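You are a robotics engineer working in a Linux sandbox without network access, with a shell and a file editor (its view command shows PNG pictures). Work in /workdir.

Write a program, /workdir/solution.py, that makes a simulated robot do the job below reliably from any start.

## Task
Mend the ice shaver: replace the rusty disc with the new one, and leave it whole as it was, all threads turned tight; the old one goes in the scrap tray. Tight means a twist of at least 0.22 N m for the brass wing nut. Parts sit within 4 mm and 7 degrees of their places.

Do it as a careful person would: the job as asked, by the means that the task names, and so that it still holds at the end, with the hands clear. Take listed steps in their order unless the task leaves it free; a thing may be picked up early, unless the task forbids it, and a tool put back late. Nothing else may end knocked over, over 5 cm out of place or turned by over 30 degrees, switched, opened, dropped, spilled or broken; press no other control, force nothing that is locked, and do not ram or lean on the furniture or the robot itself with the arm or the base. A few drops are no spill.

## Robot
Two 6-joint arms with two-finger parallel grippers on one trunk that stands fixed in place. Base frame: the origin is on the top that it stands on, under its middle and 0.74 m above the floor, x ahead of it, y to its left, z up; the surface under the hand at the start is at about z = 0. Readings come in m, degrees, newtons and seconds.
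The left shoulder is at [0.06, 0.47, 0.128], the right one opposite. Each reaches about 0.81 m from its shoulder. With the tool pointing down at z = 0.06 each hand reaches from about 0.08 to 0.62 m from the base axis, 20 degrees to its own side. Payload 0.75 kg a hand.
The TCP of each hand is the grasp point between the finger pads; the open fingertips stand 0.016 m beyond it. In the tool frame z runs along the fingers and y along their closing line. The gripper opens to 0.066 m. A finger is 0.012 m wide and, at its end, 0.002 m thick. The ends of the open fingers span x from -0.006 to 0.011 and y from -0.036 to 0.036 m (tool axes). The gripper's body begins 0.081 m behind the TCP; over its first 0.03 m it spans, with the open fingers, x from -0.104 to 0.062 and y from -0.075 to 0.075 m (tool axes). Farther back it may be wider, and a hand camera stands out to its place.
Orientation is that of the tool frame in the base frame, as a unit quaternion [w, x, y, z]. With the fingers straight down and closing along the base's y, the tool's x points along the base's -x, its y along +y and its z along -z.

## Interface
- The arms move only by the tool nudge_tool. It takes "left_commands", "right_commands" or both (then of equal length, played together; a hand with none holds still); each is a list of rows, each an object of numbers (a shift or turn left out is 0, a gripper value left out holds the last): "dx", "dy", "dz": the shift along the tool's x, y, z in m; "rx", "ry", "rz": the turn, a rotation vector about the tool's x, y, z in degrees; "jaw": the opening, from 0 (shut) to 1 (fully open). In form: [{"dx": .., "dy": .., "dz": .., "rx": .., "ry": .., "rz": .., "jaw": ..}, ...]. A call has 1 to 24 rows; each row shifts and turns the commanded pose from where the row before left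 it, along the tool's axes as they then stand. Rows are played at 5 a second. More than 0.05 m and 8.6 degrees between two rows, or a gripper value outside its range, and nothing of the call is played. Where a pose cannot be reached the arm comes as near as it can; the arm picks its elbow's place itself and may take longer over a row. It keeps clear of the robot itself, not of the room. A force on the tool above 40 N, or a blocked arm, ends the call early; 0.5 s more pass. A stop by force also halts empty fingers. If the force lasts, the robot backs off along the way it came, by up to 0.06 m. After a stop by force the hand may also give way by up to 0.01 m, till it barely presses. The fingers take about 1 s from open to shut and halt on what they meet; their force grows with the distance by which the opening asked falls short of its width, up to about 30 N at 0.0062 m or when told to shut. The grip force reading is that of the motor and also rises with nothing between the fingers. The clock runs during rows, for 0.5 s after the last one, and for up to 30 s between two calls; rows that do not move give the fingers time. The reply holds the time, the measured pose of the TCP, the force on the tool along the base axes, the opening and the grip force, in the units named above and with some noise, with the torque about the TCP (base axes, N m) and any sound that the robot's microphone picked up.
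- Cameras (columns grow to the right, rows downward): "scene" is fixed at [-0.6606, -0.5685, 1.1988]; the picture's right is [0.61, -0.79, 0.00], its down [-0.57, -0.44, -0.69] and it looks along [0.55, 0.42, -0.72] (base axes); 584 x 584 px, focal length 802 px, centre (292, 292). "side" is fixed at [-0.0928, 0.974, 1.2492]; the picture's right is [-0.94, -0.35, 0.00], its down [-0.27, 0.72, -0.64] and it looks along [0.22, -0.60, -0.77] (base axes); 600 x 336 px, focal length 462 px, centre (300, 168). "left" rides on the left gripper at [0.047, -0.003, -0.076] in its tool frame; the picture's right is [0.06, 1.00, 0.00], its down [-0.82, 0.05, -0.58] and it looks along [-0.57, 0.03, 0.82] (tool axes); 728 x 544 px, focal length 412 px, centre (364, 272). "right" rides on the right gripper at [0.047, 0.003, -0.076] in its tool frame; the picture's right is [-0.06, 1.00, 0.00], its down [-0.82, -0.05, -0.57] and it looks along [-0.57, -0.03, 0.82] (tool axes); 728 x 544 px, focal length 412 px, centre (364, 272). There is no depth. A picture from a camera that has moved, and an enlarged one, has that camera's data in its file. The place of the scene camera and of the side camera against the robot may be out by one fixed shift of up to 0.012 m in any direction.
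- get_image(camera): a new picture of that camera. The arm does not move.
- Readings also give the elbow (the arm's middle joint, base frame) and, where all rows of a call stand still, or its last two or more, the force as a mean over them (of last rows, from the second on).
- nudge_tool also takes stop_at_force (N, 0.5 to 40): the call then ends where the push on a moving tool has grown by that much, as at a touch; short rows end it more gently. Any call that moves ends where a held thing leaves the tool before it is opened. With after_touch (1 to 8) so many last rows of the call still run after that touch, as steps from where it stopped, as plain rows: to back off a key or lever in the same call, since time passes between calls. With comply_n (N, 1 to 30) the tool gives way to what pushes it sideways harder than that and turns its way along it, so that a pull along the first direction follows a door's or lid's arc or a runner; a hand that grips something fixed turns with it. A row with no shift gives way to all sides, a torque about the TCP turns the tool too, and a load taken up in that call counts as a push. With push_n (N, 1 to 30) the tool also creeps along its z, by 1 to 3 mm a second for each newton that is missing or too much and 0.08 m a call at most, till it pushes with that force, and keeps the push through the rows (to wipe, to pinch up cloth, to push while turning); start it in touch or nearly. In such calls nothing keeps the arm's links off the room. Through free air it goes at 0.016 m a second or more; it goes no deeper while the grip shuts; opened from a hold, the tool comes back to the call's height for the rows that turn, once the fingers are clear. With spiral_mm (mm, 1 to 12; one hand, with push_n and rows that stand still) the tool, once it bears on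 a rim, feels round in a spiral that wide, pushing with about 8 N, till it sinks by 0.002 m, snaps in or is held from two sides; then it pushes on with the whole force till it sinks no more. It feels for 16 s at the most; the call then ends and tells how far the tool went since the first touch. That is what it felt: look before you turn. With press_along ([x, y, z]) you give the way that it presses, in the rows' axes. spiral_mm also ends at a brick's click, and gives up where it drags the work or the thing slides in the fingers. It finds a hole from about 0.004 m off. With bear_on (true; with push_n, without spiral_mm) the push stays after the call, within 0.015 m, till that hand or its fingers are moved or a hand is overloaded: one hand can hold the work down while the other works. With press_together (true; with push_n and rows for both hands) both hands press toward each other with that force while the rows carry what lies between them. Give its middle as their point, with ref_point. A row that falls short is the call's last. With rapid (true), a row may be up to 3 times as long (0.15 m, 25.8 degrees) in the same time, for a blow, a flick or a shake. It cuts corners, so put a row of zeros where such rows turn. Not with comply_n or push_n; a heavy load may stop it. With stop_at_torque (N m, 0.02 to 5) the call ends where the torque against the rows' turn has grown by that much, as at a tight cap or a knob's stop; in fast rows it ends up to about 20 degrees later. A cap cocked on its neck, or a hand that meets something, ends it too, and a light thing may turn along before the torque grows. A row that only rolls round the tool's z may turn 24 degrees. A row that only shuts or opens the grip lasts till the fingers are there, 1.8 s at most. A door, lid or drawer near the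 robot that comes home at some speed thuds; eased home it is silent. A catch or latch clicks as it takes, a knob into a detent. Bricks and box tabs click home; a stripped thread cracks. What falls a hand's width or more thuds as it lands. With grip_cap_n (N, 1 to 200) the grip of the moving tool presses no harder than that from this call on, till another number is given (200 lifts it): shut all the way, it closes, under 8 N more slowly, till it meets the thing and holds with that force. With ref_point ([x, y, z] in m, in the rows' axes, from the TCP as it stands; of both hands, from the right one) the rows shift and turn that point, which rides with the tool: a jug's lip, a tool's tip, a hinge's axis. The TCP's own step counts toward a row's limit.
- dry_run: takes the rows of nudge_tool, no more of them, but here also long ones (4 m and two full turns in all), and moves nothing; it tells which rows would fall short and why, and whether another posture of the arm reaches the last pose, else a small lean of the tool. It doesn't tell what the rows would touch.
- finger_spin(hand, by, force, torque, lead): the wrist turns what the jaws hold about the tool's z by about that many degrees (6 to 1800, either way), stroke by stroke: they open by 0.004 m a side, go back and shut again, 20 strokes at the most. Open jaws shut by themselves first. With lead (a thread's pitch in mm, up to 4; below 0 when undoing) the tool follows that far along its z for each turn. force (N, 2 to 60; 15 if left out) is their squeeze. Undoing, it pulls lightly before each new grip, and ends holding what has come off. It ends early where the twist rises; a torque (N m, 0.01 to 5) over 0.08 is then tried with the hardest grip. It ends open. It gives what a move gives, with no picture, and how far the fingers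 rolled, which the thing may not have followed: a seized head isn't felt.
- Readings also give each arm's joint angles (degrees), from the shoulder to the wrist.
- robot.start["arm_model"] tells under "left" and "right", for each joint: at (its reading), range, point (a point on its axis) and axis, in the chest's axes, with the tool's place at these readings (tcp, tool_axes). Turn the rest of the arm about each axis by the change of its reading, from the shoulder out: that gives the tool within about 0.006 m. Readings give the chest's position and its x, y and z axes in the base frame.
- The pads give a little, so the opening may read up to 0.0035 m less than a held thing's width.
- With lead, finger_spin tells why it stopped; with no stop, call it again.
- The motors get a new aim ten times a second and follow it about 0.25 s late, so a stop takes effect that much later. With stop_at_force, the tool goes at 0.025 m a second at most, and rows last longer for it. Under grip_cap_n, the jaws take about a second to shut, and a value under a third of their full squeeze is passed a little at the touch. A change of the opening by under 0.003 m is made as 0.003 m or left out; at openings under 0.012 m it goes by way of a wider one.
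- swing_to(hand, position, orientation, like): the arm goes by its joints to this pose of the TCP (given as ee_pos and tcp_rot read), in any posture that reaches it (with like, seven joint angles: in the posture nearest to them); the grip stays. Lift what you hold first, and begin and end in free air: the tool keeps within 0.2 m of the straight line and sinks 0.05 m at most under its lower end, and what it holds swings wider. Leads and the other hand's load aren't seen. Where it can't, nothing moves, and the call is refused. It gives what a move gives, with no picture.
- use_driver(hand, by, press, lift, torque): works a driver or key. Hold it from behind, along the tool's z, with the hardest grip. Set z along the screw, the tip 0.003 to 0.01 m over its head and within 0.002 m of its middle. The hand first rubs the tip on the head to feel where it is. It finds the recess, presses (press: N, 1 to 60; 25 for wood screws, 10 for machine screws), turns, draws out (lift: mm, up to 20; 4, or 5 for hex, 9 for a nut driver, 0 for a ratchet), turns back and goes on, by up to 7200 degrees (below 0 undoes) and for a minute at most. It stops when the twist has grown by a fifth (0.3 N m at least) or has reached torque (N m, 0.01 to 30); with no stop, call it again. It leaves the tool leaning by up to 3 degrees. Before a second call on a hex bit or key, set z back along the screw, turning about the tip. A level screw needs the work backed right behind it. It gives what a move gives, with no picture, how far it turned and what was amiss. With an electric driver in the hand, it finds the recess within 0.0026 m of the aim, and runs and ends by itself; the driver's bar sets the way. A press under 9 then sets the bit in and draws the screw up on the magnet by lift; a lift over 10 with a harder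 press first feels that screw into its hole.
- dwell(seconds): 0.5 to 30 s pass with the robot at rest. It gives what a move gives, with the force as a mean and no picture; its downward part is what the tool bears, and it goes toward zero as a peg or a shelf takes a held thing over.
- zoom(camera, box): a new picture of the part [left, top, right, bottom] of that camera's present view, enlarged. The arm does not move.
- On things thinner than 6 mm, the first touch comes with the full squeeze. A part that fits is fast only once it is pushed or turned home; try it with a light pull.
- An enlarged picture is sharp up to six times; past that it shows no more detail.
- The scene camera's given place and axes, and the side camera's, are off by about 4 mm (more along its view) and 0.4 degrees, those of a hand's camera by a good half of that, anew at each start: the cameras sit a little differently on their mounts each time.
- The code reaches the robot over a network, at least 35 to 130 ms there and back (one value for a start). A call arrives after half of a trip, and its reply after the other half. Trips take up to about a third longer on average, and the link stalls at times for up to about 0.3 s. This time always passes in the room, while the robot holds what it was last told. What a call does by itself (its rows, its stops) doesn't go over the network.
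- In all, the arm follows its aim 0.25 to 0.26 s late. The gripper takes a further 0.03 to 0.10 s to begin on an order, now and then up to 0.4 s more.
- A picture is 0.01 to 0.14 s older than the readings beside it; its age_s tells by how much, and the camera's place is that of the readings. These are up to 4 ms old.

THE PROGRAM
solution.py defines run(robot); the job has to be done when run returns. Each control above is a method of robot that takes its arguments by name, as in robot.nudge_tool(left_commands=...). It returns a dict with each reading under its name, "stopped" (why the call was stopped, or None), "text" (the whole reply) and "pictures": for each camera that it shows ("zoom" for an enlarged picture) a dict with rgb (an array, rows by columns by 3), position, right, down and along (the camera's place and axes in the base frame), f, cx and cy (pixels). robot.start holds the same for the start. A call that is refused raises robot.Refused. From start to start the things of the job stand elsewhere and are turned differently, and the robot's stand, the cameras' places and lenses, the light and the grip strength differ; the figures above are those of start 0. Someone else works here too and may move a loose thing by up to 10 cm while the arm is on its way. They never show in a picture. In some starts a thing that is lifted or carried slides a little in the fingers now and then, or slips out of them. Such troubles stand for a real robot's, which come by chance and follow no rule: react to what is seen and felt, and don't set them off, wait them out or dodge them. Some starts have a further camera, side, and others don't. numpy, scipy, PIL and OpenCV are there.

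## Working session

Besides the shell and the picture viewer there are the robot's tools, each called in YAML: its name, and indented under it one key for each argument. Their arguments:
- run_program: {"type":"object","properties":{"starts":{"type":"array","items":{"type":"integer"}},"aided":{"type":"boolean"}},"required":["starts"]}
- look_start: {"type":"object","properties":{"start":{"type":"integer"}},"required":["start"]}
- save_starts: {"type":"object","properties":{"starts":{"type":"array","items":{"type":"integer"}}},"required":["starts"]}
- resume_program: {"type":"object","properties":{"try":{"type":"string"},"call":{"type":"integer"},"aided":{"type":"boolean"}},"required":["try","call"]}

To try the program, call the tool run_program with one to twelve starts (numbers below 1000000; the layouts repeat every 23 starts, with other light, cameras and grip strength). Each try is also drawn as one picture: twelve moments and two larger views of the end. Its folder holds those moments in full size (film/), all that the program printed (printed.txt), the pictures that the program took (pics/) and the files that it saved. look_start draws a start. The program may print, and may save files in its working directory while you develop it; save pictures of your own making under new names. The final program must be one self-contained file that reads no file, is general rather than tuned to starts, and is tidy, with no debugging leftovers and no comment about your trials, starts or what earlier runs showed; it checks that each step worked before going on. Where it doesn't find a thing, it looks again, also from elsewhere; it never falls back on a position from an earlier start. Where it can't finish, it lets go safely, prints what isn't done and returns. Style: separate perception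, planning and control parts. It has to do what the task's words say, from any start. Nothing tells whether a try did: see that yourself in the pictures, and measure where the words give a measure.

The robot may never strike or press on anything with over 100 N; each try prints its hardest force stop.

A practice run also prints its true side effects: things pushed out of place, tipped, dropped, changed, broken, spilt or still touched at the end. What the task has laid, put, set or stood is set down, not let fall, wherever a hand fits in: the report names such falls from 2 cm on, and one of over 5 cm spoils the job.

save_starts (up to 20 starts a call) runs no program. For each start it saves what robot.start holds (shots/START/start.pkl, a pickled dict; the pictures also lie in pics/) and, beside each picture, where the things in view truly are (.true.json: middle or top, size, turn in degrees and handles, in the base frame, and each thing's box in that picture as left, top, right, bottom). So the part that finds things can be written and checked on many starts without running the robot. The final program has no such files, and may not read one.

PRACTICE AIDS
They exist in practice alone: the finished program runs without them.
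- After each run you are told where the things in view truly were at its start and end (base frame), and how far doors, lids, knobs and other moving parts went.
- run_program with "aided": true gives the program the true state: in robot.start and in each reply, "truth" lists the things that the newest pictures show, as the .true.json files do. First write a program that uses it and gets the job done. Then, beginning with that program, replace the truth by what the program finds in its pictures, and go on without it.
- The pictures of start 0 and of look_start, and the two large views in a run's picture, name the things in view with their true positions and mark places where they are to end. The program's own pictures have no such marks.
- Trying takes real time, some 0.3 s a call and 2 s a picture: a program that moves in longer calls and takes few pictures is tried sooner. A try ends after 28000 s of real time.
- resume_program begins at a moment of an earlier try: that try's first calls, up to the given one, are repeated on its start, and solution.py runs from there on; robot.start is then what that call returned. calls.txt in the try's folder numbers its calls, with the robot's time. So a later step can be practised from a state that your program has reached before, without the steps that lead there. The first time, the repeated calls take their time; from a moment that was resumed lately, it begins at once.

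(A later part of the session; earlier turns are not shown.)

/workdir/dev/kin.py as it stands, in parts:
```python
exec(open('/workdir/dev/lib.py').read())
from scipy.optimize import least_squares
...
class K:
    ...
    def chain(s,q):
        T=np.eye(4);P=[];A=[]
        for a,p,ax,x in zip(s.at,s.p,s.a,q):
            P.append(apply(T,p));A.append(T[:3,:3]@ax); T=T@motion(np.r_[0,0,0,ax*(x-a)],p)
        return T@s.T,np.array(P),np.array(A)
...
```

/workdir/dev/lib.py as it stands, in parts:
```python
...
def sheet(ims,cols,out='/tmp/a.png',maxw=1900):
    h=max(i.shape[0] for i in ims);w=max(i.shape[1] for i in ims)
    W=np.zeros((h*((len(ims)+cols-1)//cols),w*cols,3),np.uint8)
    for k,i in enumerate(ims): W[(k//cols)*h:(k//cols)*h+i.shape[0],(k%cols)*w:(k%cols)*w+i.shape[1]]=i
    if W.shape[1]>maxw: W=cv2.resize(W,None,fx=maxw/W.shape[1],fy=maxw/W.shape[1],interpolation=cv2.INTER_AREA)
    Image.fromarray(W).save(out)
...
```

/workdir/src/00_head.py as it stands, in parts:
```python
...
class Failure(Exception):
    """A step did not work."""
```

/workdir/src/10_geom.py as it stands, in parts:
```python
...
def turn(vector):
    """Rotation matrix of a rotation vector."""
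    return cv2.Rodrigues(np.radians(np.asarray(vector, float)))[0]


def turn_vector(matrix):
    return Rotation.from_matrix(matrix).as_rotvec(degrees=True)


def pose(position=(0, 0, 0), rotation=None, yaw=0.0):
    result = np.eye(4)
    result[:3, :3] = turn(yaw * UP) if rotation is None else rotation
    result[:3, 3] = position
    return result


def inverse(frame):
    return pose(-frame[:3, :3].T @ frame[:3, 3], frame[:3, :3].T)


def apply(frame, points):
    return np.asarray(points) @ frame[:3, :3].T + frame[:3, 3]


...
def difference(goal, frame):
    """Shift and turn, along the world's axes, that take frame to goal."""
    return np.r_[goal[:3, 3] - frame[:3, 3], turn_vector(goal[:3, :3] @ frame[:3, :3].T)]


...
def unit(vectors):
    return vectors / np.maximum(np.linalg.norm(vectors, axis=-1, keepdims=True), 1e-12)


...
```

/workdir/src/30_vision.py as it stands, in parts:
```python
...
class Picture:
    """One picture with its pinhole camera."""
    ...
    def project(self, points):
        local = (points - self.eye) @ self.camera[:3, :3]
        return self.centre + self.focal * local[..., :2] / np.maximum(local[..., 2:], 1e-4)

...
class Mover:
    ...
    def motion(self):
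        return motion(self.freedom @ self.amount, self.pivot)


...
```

View /workdir/start0/pics/000_scene.png

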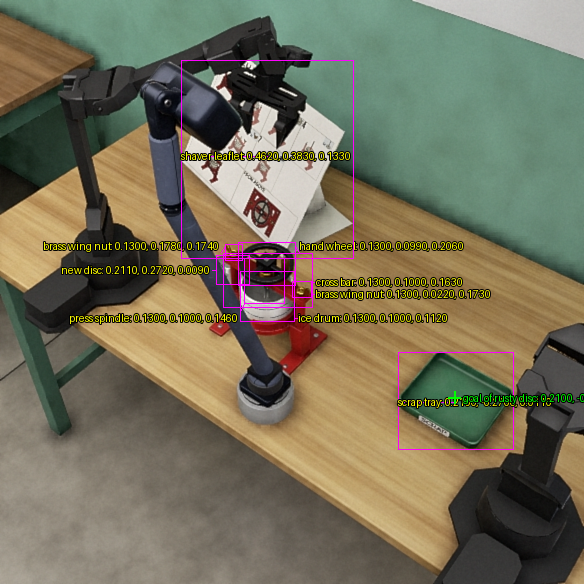

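```bash
cd /workdir && ls shots/0 shots/0/pics; cat shots/0/pics/*scene.true.json | head -150; python3 -c "
import pickle
s=pickle.load(open('shots/0/start.pkl','rb'))
print(s.keys()); print(s['arm_model']); print(s['text'])"
```

```text
shots/0:
pics
start.pkl

shots/0/pics:
000_left.json
000_left.png
000_left.true.json
000_right.json
000_right.png
000_right.true.json
000_scene.json
000_scene.png
000_scene.true.json
000_side.json
000_side.png
000_side.true.json
{"time_s": 0.0, "things": [{"name": "new disc", "centre": [0.211, 0.272, 0.009], "size": [0.1, 0.12, 0.018], "yaw": 90.0, "tilt": 0, "foot_top_z": [0.0, 0.018], "box": [216, 255, 249, 284]}, {"name": "ice drum", "centre": [0.13, 0.1, 0.112], "size": [0.1, 0.098, 0.052], "yaw": -90.0, "tilt": 0, "foot_top_z": [0.086, 0.138], "box": [240, 271, 294, 321]}, {"name": "press spindle", "centre": [0.13, 0.1, 0.146], "size": [0.089, 0.089, 0.109], "yaw": -90.0, "tilt": 0, "foot_top_z": [0.092, 0.201], "box": [244, 258, 284, 303]}, {"name": "cross bar", "centre": [0.13, 0.1, 0.163], "size": [0.184, 0.028, 0.026], "yaw": -90.0, "tilt": 0, "foot_top_z": [0.15, 0.176], "box": [223, 253, 312, 307]}, {"name": "hand wheel", "centre": [0.13, 0.099, 0.206], "size": [0.1, 0.1, 0.042], "yaw": -90.0, "tilt": 1, "foot_top_z": [0.183, 0.228], "box": [238, 242, 295, 285]}, {"name": "brass wing nut", "centre": [0.13, 0.178, 0.174], "size": [0.04, 0.017, 0.023], "yaw": -90.0, "tilt": 0, "foot_top_z": [0.162, 0.185], "box": [225, 244, 242, 260]}, {"name": "brass wing nut", "centre": [0.13, 0.022, 0.173], "size": [0.04, 0.017, 0.023], "yaw": -90.0, "tilt": 0, "foot_top_z": [0.162, 0.185], "box": [292, 281, 311, 297]}, {"name": "shave tray", "top": [0.21, -0.27, 0.004], "size": [0.154, 0.144], "yaw": -90.0}, {"name": "shaver leaflet", "centre":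 [0.462, 0.383, 0.133], "size": [0.42, 0.193, 0.265], "yaw": -106.0, "tilt": 0, "foot_top_z": [0.0, 0.265], "box": [181, 60, 353, 258]}, {"name": "scrap tray", "centre": [0.21, -0.27, 0.011], "size": [0.16, 0.15, 0.022], "yaw": -90.0, "tilt": 0, "foot_top_z": [0.0, 0.022], "box": [398, 352, 513, 449]}]}dict_keys(['stopped', 'text', 'time_s', 'left_ee_pos', 'left_tcp_rot', 'left_force', 'left_wrist_torque', 'left_grip_width', 'left_gripper_force', 'left_joint angles', 'left_elbow', 'right_ee_pos', 'right_tcp_rot', 'right_force', 'right_wrist_torque', 'right_grip_width', 'right_gripper_force', 'right_joint angles', 'right_elbow', 'chest position', 'chest axes', 'pictures', 'arm_model'])
{'left': {'at': [48.96, -1.58, 0.01, 70.95, 0.03, 111.37, 48.79], 'range': [[-175.0, 175.0], [-104.0, 70.0], [0.0, 0.0], [2.0, 178.0], [-175.0, 175.0], [-105.0, 126.0], [-175.0, 175.0]], 'point': [[0.06, 0.47, -0.048], [0.06, 0.47, 0.0], [0.06, 0.47, 0.0], [0.0936, 0.4314, 0.3016], [0.2165, 0.2902, 0.3721], [0.278, 0.2196, 0.4073], [0.2771, 0.2206, 0.3026]], 'axis': [[0.0, 0.0, -1.0], [0.7543, 0.6566, 0.0], [0.0, 0.0, 0.0], [0.7543, 0.6566, 0.0], [-0.6144, 0.7059, -0.3524], [0.7544, 0.6564, -0.0005], [0.0087, -0.0093, 0.9999]], 'slides': [False, False, False, False, False, False, False], 'tcp': [0.2763, 0.2214, 0.2076], 'tool_axes': [[-1.0, 0.0024, 0.008], [0.0025, 1.0, 0.0093], [-0.0079, 0.0093, -0.9999]]}, 'right': {'at': [0.03, -19.08, 0.0, 90.91, -0.11, 108.96, -0.16], 'range': [[-175.0, 175.0], [-104.0, 70.0], [0.0, 0.0], [2.0, 178.0], [-175.0, 175.0], [-105.0, 126.0], [-175.0, 175.0]], 'point': [[0.06, -0.47, -0.048], [0.06, -0.47, 0.0], [0.06, -0.47, 0.0], [0.0182, -0.47, 0.303], [0.2083, -0.4699, 0.3654], [0.3033, -0.4699, 0.3966], [0.3018, -0.47, 0.2918]], 'axis': [[0.0, 0.0, 1.0],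 [-0.0006, 1.0, 0.0], [0.0, 0.0, 0.0], [-0.0006, 1.0, 0.0], [0.9502, 0.0005, 0.3118], [0.0, 1.0, -0.0018], [-0.0139, -0.0018, -0.9999]], 'slides': [False, False, False, False, False, False, False], 'tcp': [0.3006, -0.4702, 0.1968], 'tool_axes': [[-0.9999, -0.0019, 0.0131], [-0.002, 1.0, -0.0018], [-0.0131, -0.0018, -0.9999]]}}
time_s: 0.0
left_ee_pos: [0.2762, 0.2213, 0.3357]
left_tcp_rot: [-0.004, 0.001, 1.0, 0.004]
left_force: [-0.6, 0.3, -0.1]
left_wrist_torque: [-0.03, -0.01, 0.05]
left_grip_width: 0.066
left_gripper_force: 0.0
left_joint angles: [49.0, -1.6, 0.0, 70.9, 0.0, 111.4, 48.8]
left_elbow: [0.0939, 0.431, 0.4301]
right_ee_pos: [0.3006, -0.4704, 0.3247]
right_tcp_rot: [-0.006, -0.001, 1.0, -0.001]
right_force: [-0.4, 0.4, 1.0]
right_wrist_torque: [-0.02, -0.03, 0.02]
right_grip_width: 0.066
right_gripper_force: 0.1
right_joint angles: [0.0, -19.1, 0.0, 90.9, -0.1, 109.0, -0.2]
right_elbow: [0.0179, -0.47, 0.431]
chest position: [0.0002, -0.0001, 0.1279]
chest axes: [[1.0, 0.0, 0.0], [0.0, 1.0, 0.0], [0.0, 0.0, 1.0]]
```

```bash
cd /workdir && ls runs; for d in runs/00[1-6]*; do echo $d $(ls $d/pics | wc -l); done; python3 -c "
import pickle
s=pickle.load(open('runs/006_start3/shots.pkl','rb'))
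print([(i,x['tag'],x['cam']) for i,x in enumerate(s)])"
```

```text
003_start3
004_start3
005_start3
006_start3
007_start10
007_start3
007_start4
runs/003_start3 26
runs/004_start3 20
runs/005_start3 14
runs/006_start3 80
[(0, 'whole', 'scene'), (1, 'whole', 'side'), (2, 'L0', 'left'), (3, 'L0z', 'left'), (4, 'L1', 'left'), (5, 'L1z', 'left'), (6, 'L2', 'left'), (7, 'L2z', 'left'), (8, 'L3', 'left'), (9, 'L3z', 'left'), (10, 'L4', 'left'), (11, 'L4z', 'left'), (12, 'L5', 'left'), (13, 'L5z', 'left'), (14, 'L6', 'left'), (15, 'L6z', 'left'), (16, 'L7', 'left'), (17, 'L7z', 'left'), (18, 'L8', 'left'), (19, 'L8z', 'left'), (20, 'L9', 'left'), (21, 'L9z', 'left'), (22, 'L10', 'left'), (23, 'L10z', 'left'), (24, 'R0', 'right'), (25, 'R0z', 'right'), (26, 'R0zz', 'right'), (27, 'R1', 'right'), (28, 'R1z', 'right'), (29, 'R1zz', 'right'), (30, 'R2', 'right'), (31, 'R2z', 'right'), (32, 'R2zz', 'right'), (33, 'R3', 'right'), (34, 'R3z', 'right'), (35, 'R3zz', 'right')]
```

```bash
cd /workdir && python3 -c "
exec(open('dev/lib.py').read())
s=pickle.load(open('runs/006_start3/shots.pkl','rb'))
sheet([s[i]['pic']['rgb'] for i in (2,6,10,25,28,31,34,35,26)],3)
"
```

```text
(no output)
```

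View /tmp/a.png

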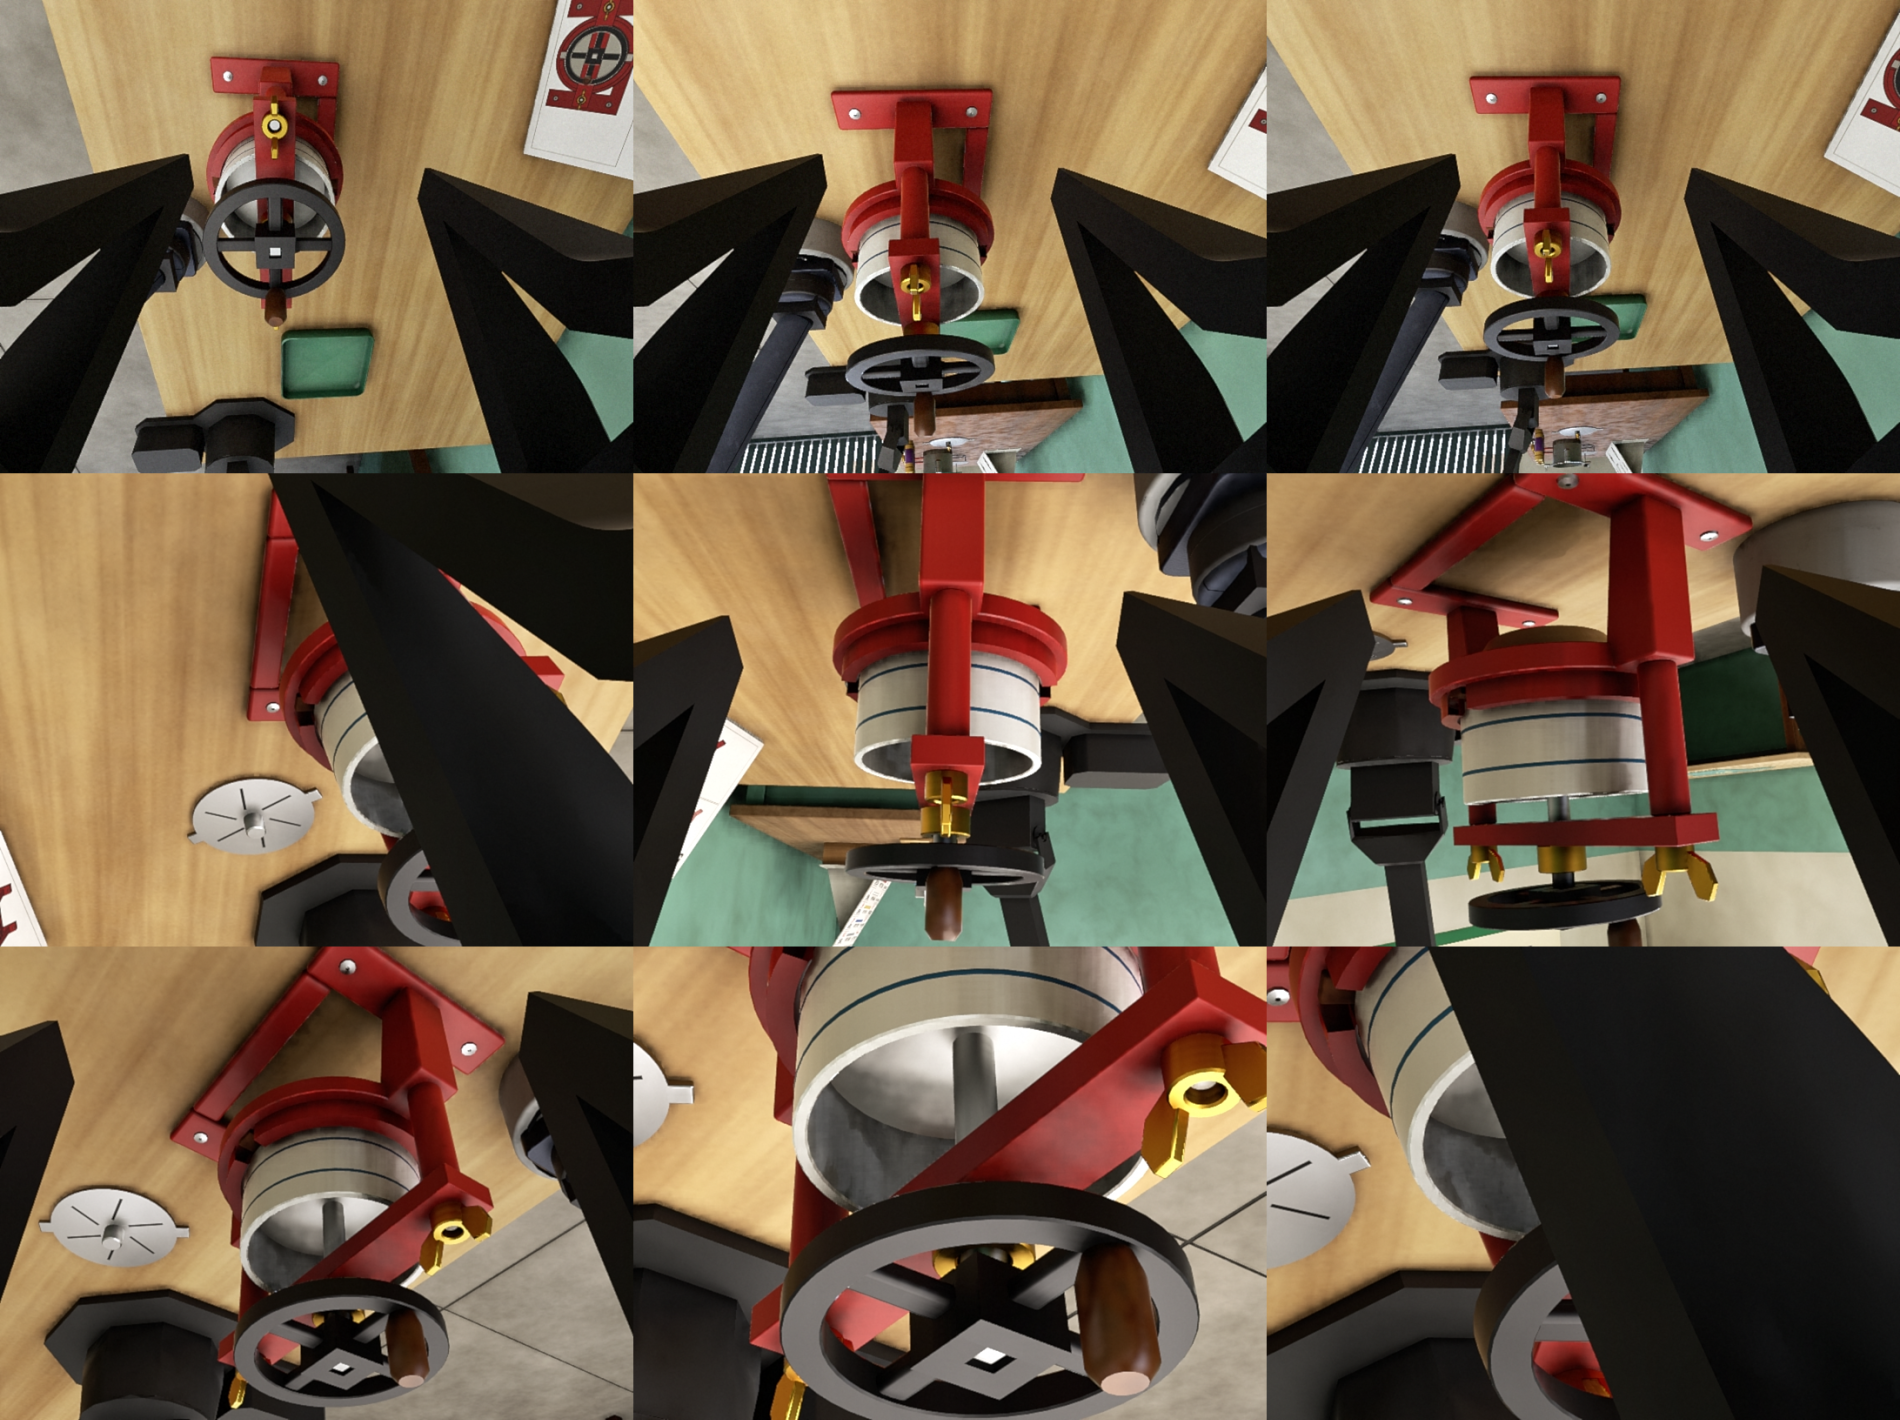

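```bash
cd /workdir && cat > /tmp/lay.py <<'E'
exec(open('/workdir/dev/lib.py').read())
ims=[]
for s in range(23):
    st=pickle.load(open(f'shots/{s}/start.pkl','rb'))
    T={}
    for f in glob.glob(f'shots/{s}/pics/*.true.json'):
        for t in json.load(open(f))['things']: T[t['name']]=t
    cam='side' if 'side' in st['pictures'] else 'scene'
    cam='scene'
    p=Picture(st['pictures'][cam])
    S=250
    v,u=np.mgrid[0:300,0:380]
    X=0.85-v/S; Y=0.95-u/S
    px=p.project(np.stack([X,Y,0*X],-1))
    im=cv2.remap(p.rgb,px.astype(np.float32),None,cv2.INTER_LINEAR).astype(np.uint8)
    f=lambda x,y:(int((0.95-y)*S),int((0.85-x)*S))
    for n,col in(('shaver leaflet',(255,0,255)),('new disc',(0,255,255)),('cross bar',(255,255,0)),('scrap tray',(0,255,0))):
        if n not in T: continue
        t=T[n];R=turn(t['yaw']*UP)[:2,:2]
        pts=[f(*(np.array(t['centre'][:2])+R@(np.array(t['size'][:2])/2*q))) for q in((1,1),(1,-1),(-1,-1),(-1,1))]
        cv2.polylines(im,[np.array(pts)],True,col,1)
    cv2.circle(im,f(.06,.47),int(.55*S),(0,0,255),1);cv2.circle(im,f(.06,.47),int(.11*S),(0,0,255),1);cv2.circle(im,f(.06,-.47),int(.55*S),(0,0,255),1)
    cv2.line(im,f(0,-1),f(0,1),(255,255,255),1)
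    cv2.putText(im,str(s),(5,20),0,0.7,(255,255,0),2)
    ims.append(im)
sheet(ims,5)
E
python3 /tmp/lay.py
```

```text
(no output)
```

View /tmp/a.png

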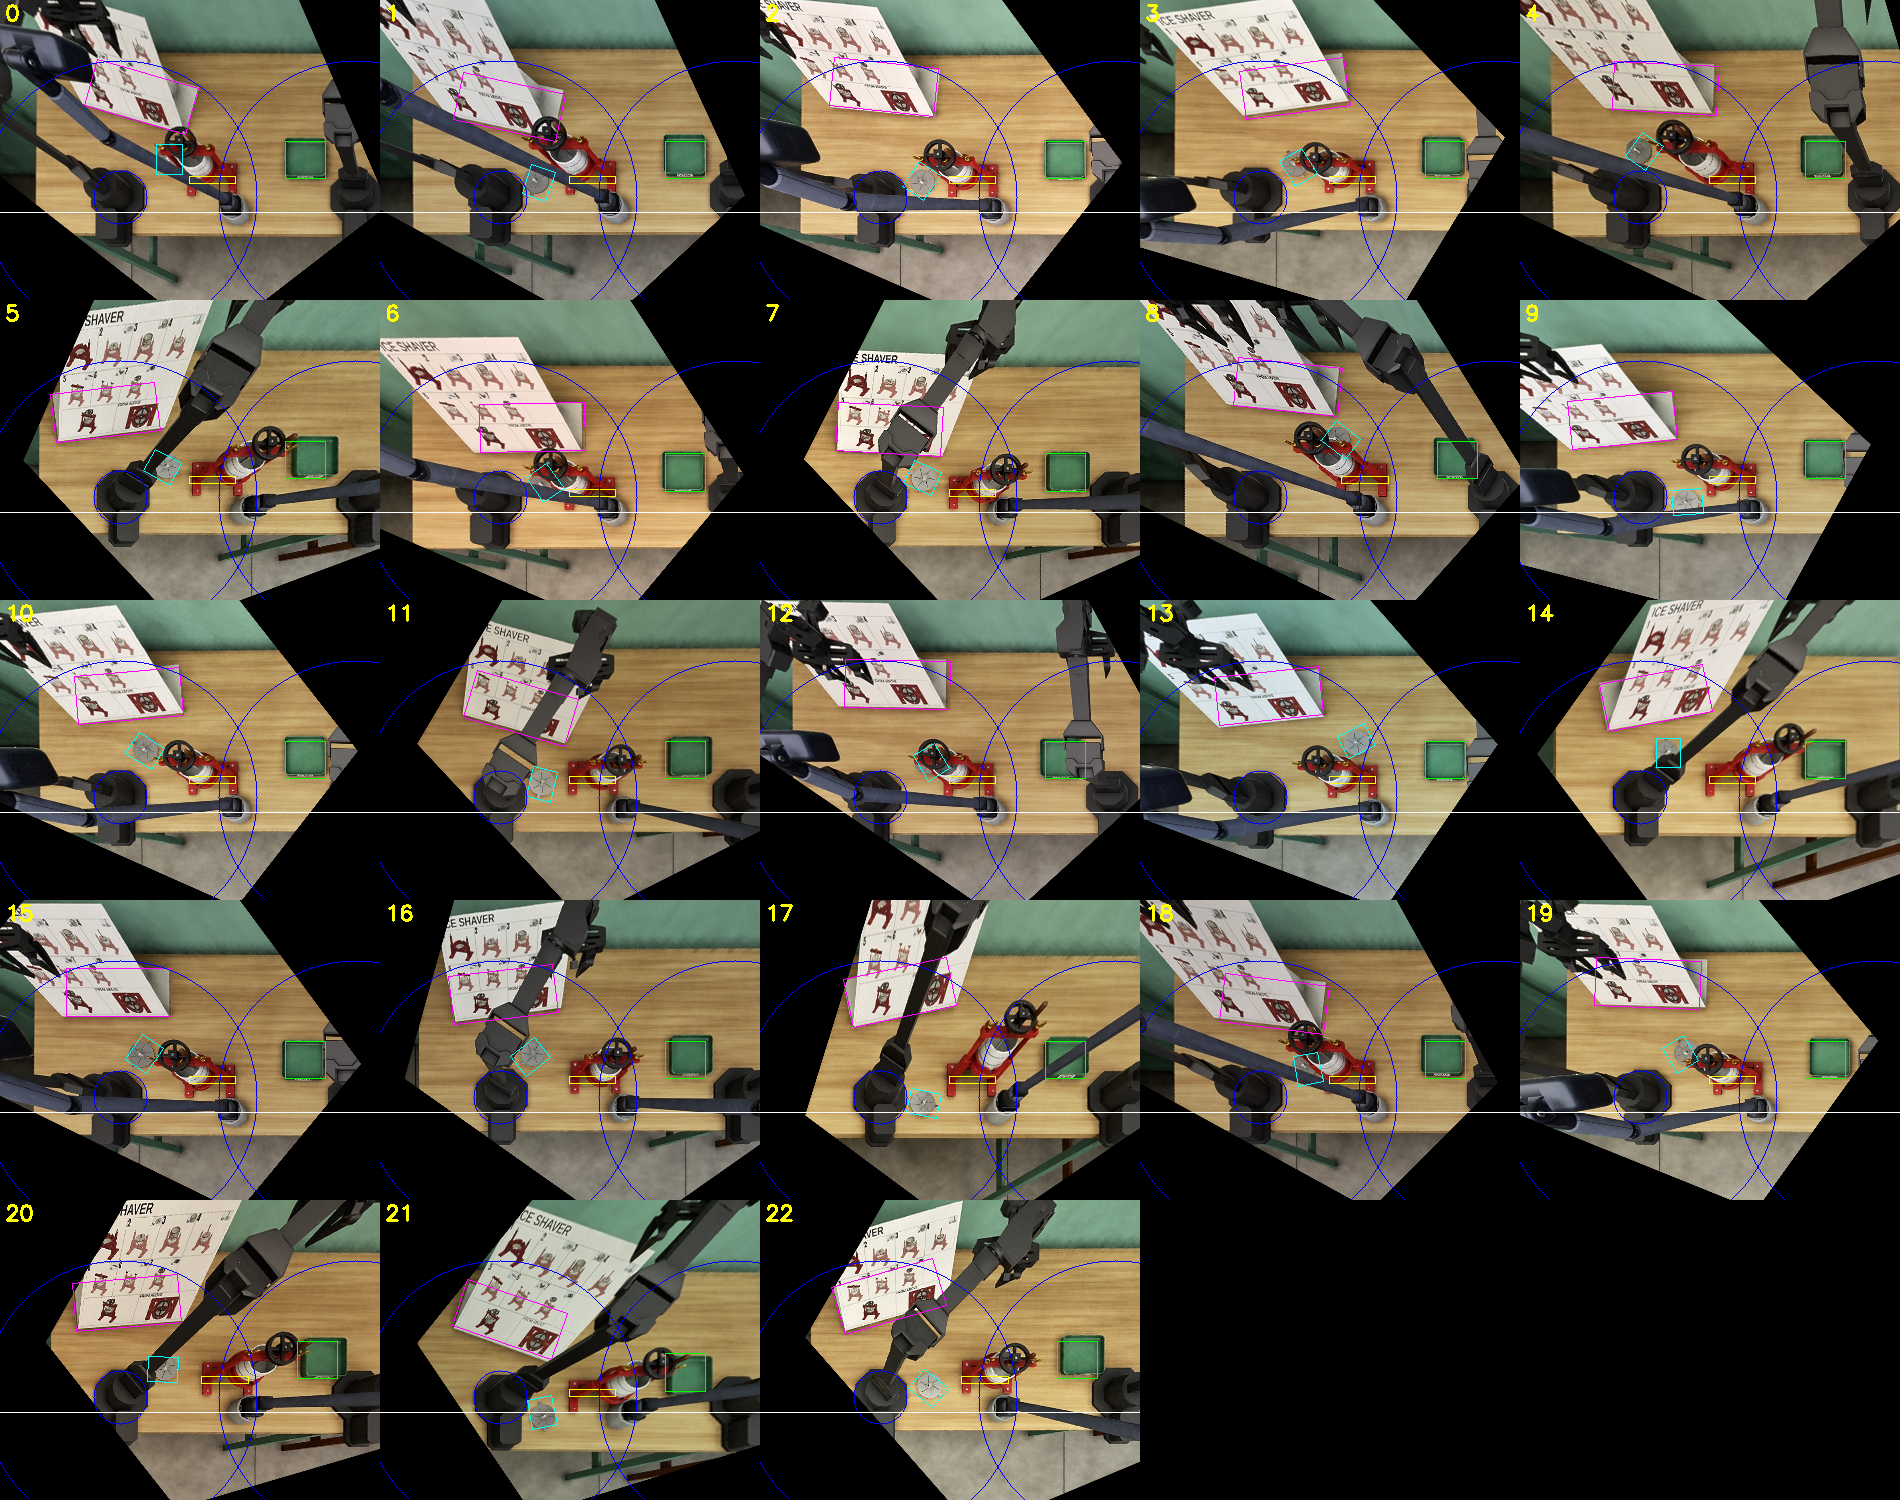

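```bash
cd /workdir && cat > src/15_chain.py <<'E'


class Chain:
    """The six joints of an arm, as the robot itself reckons them."""

    JOINTS = [0, 1, 3, 4, 5, 6]

    def __init__(self, model, chest):
        self.rest = np.array(model["at"])[self.JOINTS]
        self.limits = np.array(model["range"])[self.JOINTS].T + [[1.5], [-1.5]]
        self.points = np.array(model["point"])[self.JOINTS] + chest
        self.axes = unit(np.array(model["axis"])[self.JOINTS])
        self.tip = pose(model["tcp"] + chest, Rotation.from_matrix(np.transpose(model["tool_axes"])).as_matrix())

    def links(self, joints):
        """The tool's pose, and a point on each joint's axis with that axis."""
        frame, points, axes = np.eye(4), [], []
        for point, axis, angle in zip(self.points, self.axes, joints - self.rest):
            points.append(apply(frame, point))
            axes.append(frame[:3, :3] @ axis)
            frame = frame @ motion(np.r_[0, 0, 0, axis * angle], point)
        return frame @ self.tip, np.array(points), np.array(axes)

    def tool(self, joints):
        return self.links(joints)[0]


def twists(points, axes, at):
    """The shift of a point and the turn, per degree of each joint."""
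    return np.r_[np.radians(np.cross(axes, at - points)).T, axes.T]


def solve_joints(links, goal, joints, limits=(-np.inf, np.inf)):
    """The joint angles near the given ones that reach goal; at a limit, the lean gives way."""
    weights = np.r_[np.full(3, 1 / MM), np.ones(3)]
    for _ in range(20):
        tool, points, axes = links(joints)
        matrix, miss = weights[:, None] * twists(points, axes, tool[:3, 3]), weights * difference(goal, tool)
        free = np.ones(6, bool)
        for _ in range(2):
            step = np.linalg.solve(matrix.T @ matrix * np.outer(free, free) + 1e-3 * np.eye(6), free * (matrix.T @ miss))
            free &= ~((joints <= limits[0]) & (step < 0) | (joints >= limits[1]) & (step > 0))
        joints = np.clip(joints + step / max(1, np.abs(step).max() / 25), *limits)
        if np.abs(step).max() < 0.02:
            break
    return joints
E
cat > src/40_calib.py <<'E'


class Calibration:
    """Where a hand and its camera truly are, in the shaver's axes, for given joint readings.

    It learns the joints' zero errors and sag, the robot's stand and the camera's
    mount from the pictures in which the shaver was found.
    """

    ZEROS, SAG, STAND, MOUNT = slice(0, 6), slice(6, 12), slice(12, 18), slice(18, 24)
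    NOISE = np.diag(np.repeat([0.25 * MM, 0.07], 3) ** 2)

    def __init__(self, chain, mount, stand, doubt):
        self.chain, self.first_mount, self.first_stand = chain, mount, stand
        self.prior = np.diag(np.r_[np.full(6, 3.0), 0, 1, 1, 0, 2, 0, doubt, doubt, 1.5 * MM, 0.3, 0.3, 0.5,
                                   np.full(3, 2 * MM), np.full(3, 0.2)] ** 2 + 1e-12)
        self.values, self.spread = np.zeros(24), self.prior.copy()
        self.sightings = []

    @property
    def stand(self):
        """The pose of the robot's base."""
        return motion(self.values[self.STAND], np.zeros(3)) @ self.first_stand

    @property
    def mount(self):
        """The pose of the camera in the tool's axes."""
        return motion(self.values[self.MOUNT], self.first_mount[:3, 3]) @ self.first_mount

    def set_mount(self, mount, spread):
        self.first_mount, self.prior[self.MOUNT, self.MOUNT] = mount, spread
        self.update()

    def levers(self, joints):
        """The lever of the hand's weight about each joint."""
        tool, points, axes = self.chain.links(joints)
        return (np.cross(apply(tool, [0, 0, -0.1]) - points, -UP) * axes).sum(1)

    def links(self, joints):
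        tool, points, axes = self.chain.links(joints + self.values[self.ZEROS] + self.values[self.SAG] * self.levers(joints))
        stand = self.stand
        return stand @ tool, apply(stand, points), axes @ stand[:3, :3].T

    def tool(self, joints):
        return self.links(joints)[0]

    def camera(self, joints):
        return self.tool(joints) @ self.mount

    def sensitivity(self, joints):
        """The camera's pose, and its twist per unit of each value."""
        tool, points, axes = self.links(joints)
        camera = tool @ self.mount
        by_joint = twists(points, axes, camera[:3, 3])
        by_stand = np.c_[np.eye(6, 3), twists(self.values[self.STAND][:3], np.eye(3), camera[:3, 3])]
        return camera, np.c_[by_joint, by_joint * self.levers(joints), by_stand, np.kron(np.eye(2), tool[:3, :3])]

    def camera_spread(self, joints):
        _, matrix = self.sensitivity(joints)
        return matrix @ self.spread @ matrix.T + self.NOISE

    def learn(self, joints, camera, spread):
        self.sightings = self.sightings[:12] + self.sightings[12:][-24:] + [(joints, camera, spread + self.NOISE)]
        self.update()

    def update(self):
        """Fit the values to all sightings; those that disagree with the rest count for less."""
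        for settled in (False, True, True):
            information = np.linalg.inv(self.prior)
            pull = -information @ self.values
            for joints, seen, spread in self.sightings:
                camera, matrix = self.sensitivity(joints)
                miss, weight = difference(seen, camera), np.linalg.inv(spread)
                if settled:
                    weight = weight / (1 + miss @ weight @ miss / 20)
                information, pull = information + matrix.T @ weight @ matrix, pull + matrix.T @ weight @ miss
            self.spread = np.linalg.inv(information)
            self.values = self.values + self.spread @ pull
E
cat > src/60_arm.py <<'E'


# =============================================================================
# Control
# =============================================================================

OPENING = 0.066
CAMERA_MOUNTS = {"left": pose((0.04695, -0.00282, -0.07615), turn((-28.05, -26.45, 83.67))),
                 "right": pose((0.04695, 0.00282, -0.07615), turn((-26.45, -28.05, 90.3)))}


class Arm:
    """Moves one hand to true poses, making up for the joints' sag and friction.

    A joint stays put until its command leaves a dead band; the arm keeps track of
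    the middle and half width of each band, and commands to its edge to move.
    """

    def __init__(self, robot, side, stand, doubt):
        self.robot, self.side = robot, side
        self.chain = Chain(robot.start["arm_model"][side], np.array(robot.start["chest position"]))
        self.read(robot.start)
        self.aim, self.aimed_joints = self.chain.tool(self.joints), self.joints
        data = robot.start["pictures"][side]
        mount = pose(CAMERA_MOUNTS[side][:3, 3], self.aim[:3, :3].T @ Picture(data).camera[:3, :3])
        self.calibration = Calibration(self.chain, mount, stand, doubt)
        self.middle, self.band = np.zeros(6), np.array([0.2, 0.45, 0.4, 0.12, 0.2, 0.25])

    def read(self, reply):
        w, x, y, z = reply[f"{self.side}_tcp_rot"]
        reading = pose(reply[f"{self.side}_ee_pos"], Rotation.from_quat([x, y, z, w]).as_matrix())
        self.joints = solve_joints(self.chain.links, reading, np.array(reply[f"{self.side}_joint angles"])[Chain.JOINTS])
        self.width = reply[f"{self.side}_grip_width"]
        self.reply = reply

    @property
    def tool(self):
        return self.calibration.tool(self.joints)

    def joints_for(self, goal, near=None):
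        return solve_joints(self.calibration.links, goal, self.joints if near is None else near, self.chain.limits)

    def play(self, commands, **options):
        """Command a series of joint angles, five a second."""
        rows = []
        for joints in commands:
            aim = self.chain.tool(joints)
            step = inverse(self.aim) @ aim
            rows.append(dict(zip(("dx", "dy", "dz", "rx", "ry", "rz"), map(float, np.r_[step[:3, 3], turn_vector(step[:3, :3])]))))
            self.aim, self.aimed_joints = aim, joints
        for first in range(0, len(rows), 24):
            self.read(self.robot.nudge_tool(**{f"{self.side}_commands": rows[first:first + 24]}, **options))
            if self.reply["stopped"]:
                raise Failure(self.reply["stopped"])
E
cat > dev/base2.py <<'E'
exec(open('/workdir/dev/lib.py').read())
def down(yaw,lean=0): return turn(yaw*UP)@turn([0,-lean,0])@np.diag([-1.,1,-1])
def truth(r,name): return [t for t in r.get('truth',[]) if t['name']==name]
E
cat > solution.py <<'E'
exec(open('/workdir/dev/base2.py').read())
def run(robot):
    a=Arm(robot,'left',np.eye(4),0.03)
    log=[]
    def go(qs):
        q0=a.joints
        a.play(qs); log.append((qs[-1].copy(),a.joints.copy(),a.reply['left_force'],a.reply['left_wrist_torque'],a.reply['time_s']))
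    q1=a.joints_for(pose([0.2,0.2,0.3],down(-65)))
    go(list(np.linspace(a.joints,q1,14)[1:]))
    q2=a.joints_for(pose([0.25,0.15,0.2],down(-60)))
    go(list(np.linspace(q1,q2,10)[1:]))
    # triangle wave in all joints at once
    sg=np.array([1,1,-1,1,1,1])
    for amp,n in((1.5,12),):
        for x in np.r_[np.linspace(0,amp,n+1),np.linspace(amp,-amp,2*n+1),np.linspace(-amp,amp,2*n+1)]:
            go([q2+sg*x])
    # steps with waits
    for x in (0,0,0,0,0,1.5,1.5,1.5,1.5,1.5,1.5,-1.5,-1.5,-1.5,-1.5,-1.5,1.5,1.2,1.2,1.2,1.2,1.2):
        go([q2+sg*x])
    pickle.dump((q2,sg,log),open('log.pkl','wb'))
E
```

```text
(no output)
```

run_program:
  starts: [3,4]
  aided: true

```text
start 3: the program ran to its end; ended at 70 s after 87 calls; force stops 0; side effects: none; picture: runs/008_start3/film.png
truly, at the start (base frame, m): new disc middle [0.18, 0.316, 0.009], turned -58.0 degrees; ice drum middle [0.13, 0.1, 0.112], turned -90.0 degrees; press spindle middle [0.13, 0.1, 0.146], turned -90.0 degrees; cross bar middle [0.13, 0.1, 0.163], turned -90.0 degrees; hand wheel middle [0.13, 0.099, 0.206], turned -90.0 degrees; brass wing nut middle [0.13, 0.178, 0.174], turned -90.0 degrees; brass wing nut middle [0.13, 0.022, 0.173], turned -90.0 degrees; rusty disc middle [0.13, 0.1, 0.091], turned -90.0 degrees; shave tray top [0.21, -0.27, 0.004], turned -90.0 degrees; shaver leaflet middle [0.496, 0.329, 0.133], turned -82.0 degrees; scrap tray middle [0.21, -0.27, 0.011], turned -90.0 degrees
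truly, at the end (base frame, m): new disc middle [0.18, 0.316, 0.009], turned -58.0 degrees; ice drum middle [0.13, 0.1, 0.112], turned -90.0 degrees; press spindle middle [0.13, 0.1, 0.146], turned -90.0 degrees; cross bar middle [0.13, 0.1, 0.163], turned -90.0 degrees; hand wheel middle [0.13, 0.099, 0.206], turned -90.0 degrees; brass wing nut middle [0.13, 0.178, 0.174], turned -90.0 degrees; brass wing nut middle [0.13, 0.022, 0.173], turned -90.0 degrees; rusty disc middle [0.13, 0.1, 0.091], turned -90.0 degrees; shave tray top [0.21, -0.27, 0.004], turned -90.0 degrees; shaver leaflet middle [0.496, 0.329, 0.133], turned -82.0 degrees; scrap tray middle [0.21, -0.27, 0.011], turned -90.0 degrees

start 4: the program ran to its end; ended at 76 s after 87 calls; force stops 0; side effects: none; picture: runs/008_start4/film.png
truly, at the start (base frame, m): new disc middle [0.244, 0.453, 0.009], turned -126.0 degrees; ice drum middle [0.13, 0.1, 0.112], turned -90.0 degrees; press spindle middle [0.13, 0.1, 0.146], turned -90.0 degrees; cross bar middle [0.13, 0.1, 0.163], turned -90.0 degrees; hand wheel middle [0.13, 0.099, 0.206], turned -90.0 degrees; brass wing nut middle [0.13, 0.178, 0.174], turned -90.0 degrees; brass wing nut middle [0.13, 0.022, 0.173], turned -90.0 degrees; shave tray top [0.21, -0.27, 0.004], turned -90.0 degrees; shaver leaflet middle [0.497, 0.367, 0.133], turned -93.0 degrees; scrap tray middle [0.21, -0.27, 0.011], turned -90.0 degrees
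truly, at the end (base frame, m): new disc middle [0.244, 0.453, 0.009], turned -126.0 degrees; ice drum middle [0.13, 0.1, 0.112], turned -90.0 degrees; press spindle middle [0.13, 0.1, 0.146], turned -90.0 degrees; cross bar middle [0.13, 0.1, 0.163], turned -90.0 degrees; hand wheel middle [0.13, 0.099, 0.206], turned -90.0 degrees; brass wing nut middle [0.13, 0.178, 0.174], turned -90.0 degrees; brass wing nut middle [0.13, 0.022, 0.173], turned -90.0 degrees; shave tray top [0.21, -0.27, 0.004], turned -90.0 degrees; shaver leaflet middle [0.497, 0.367, 0.133], turned -93.0 degrees; scrap tray middle [0.21, -0.27, 0.011], turned -90.0 degrees
```

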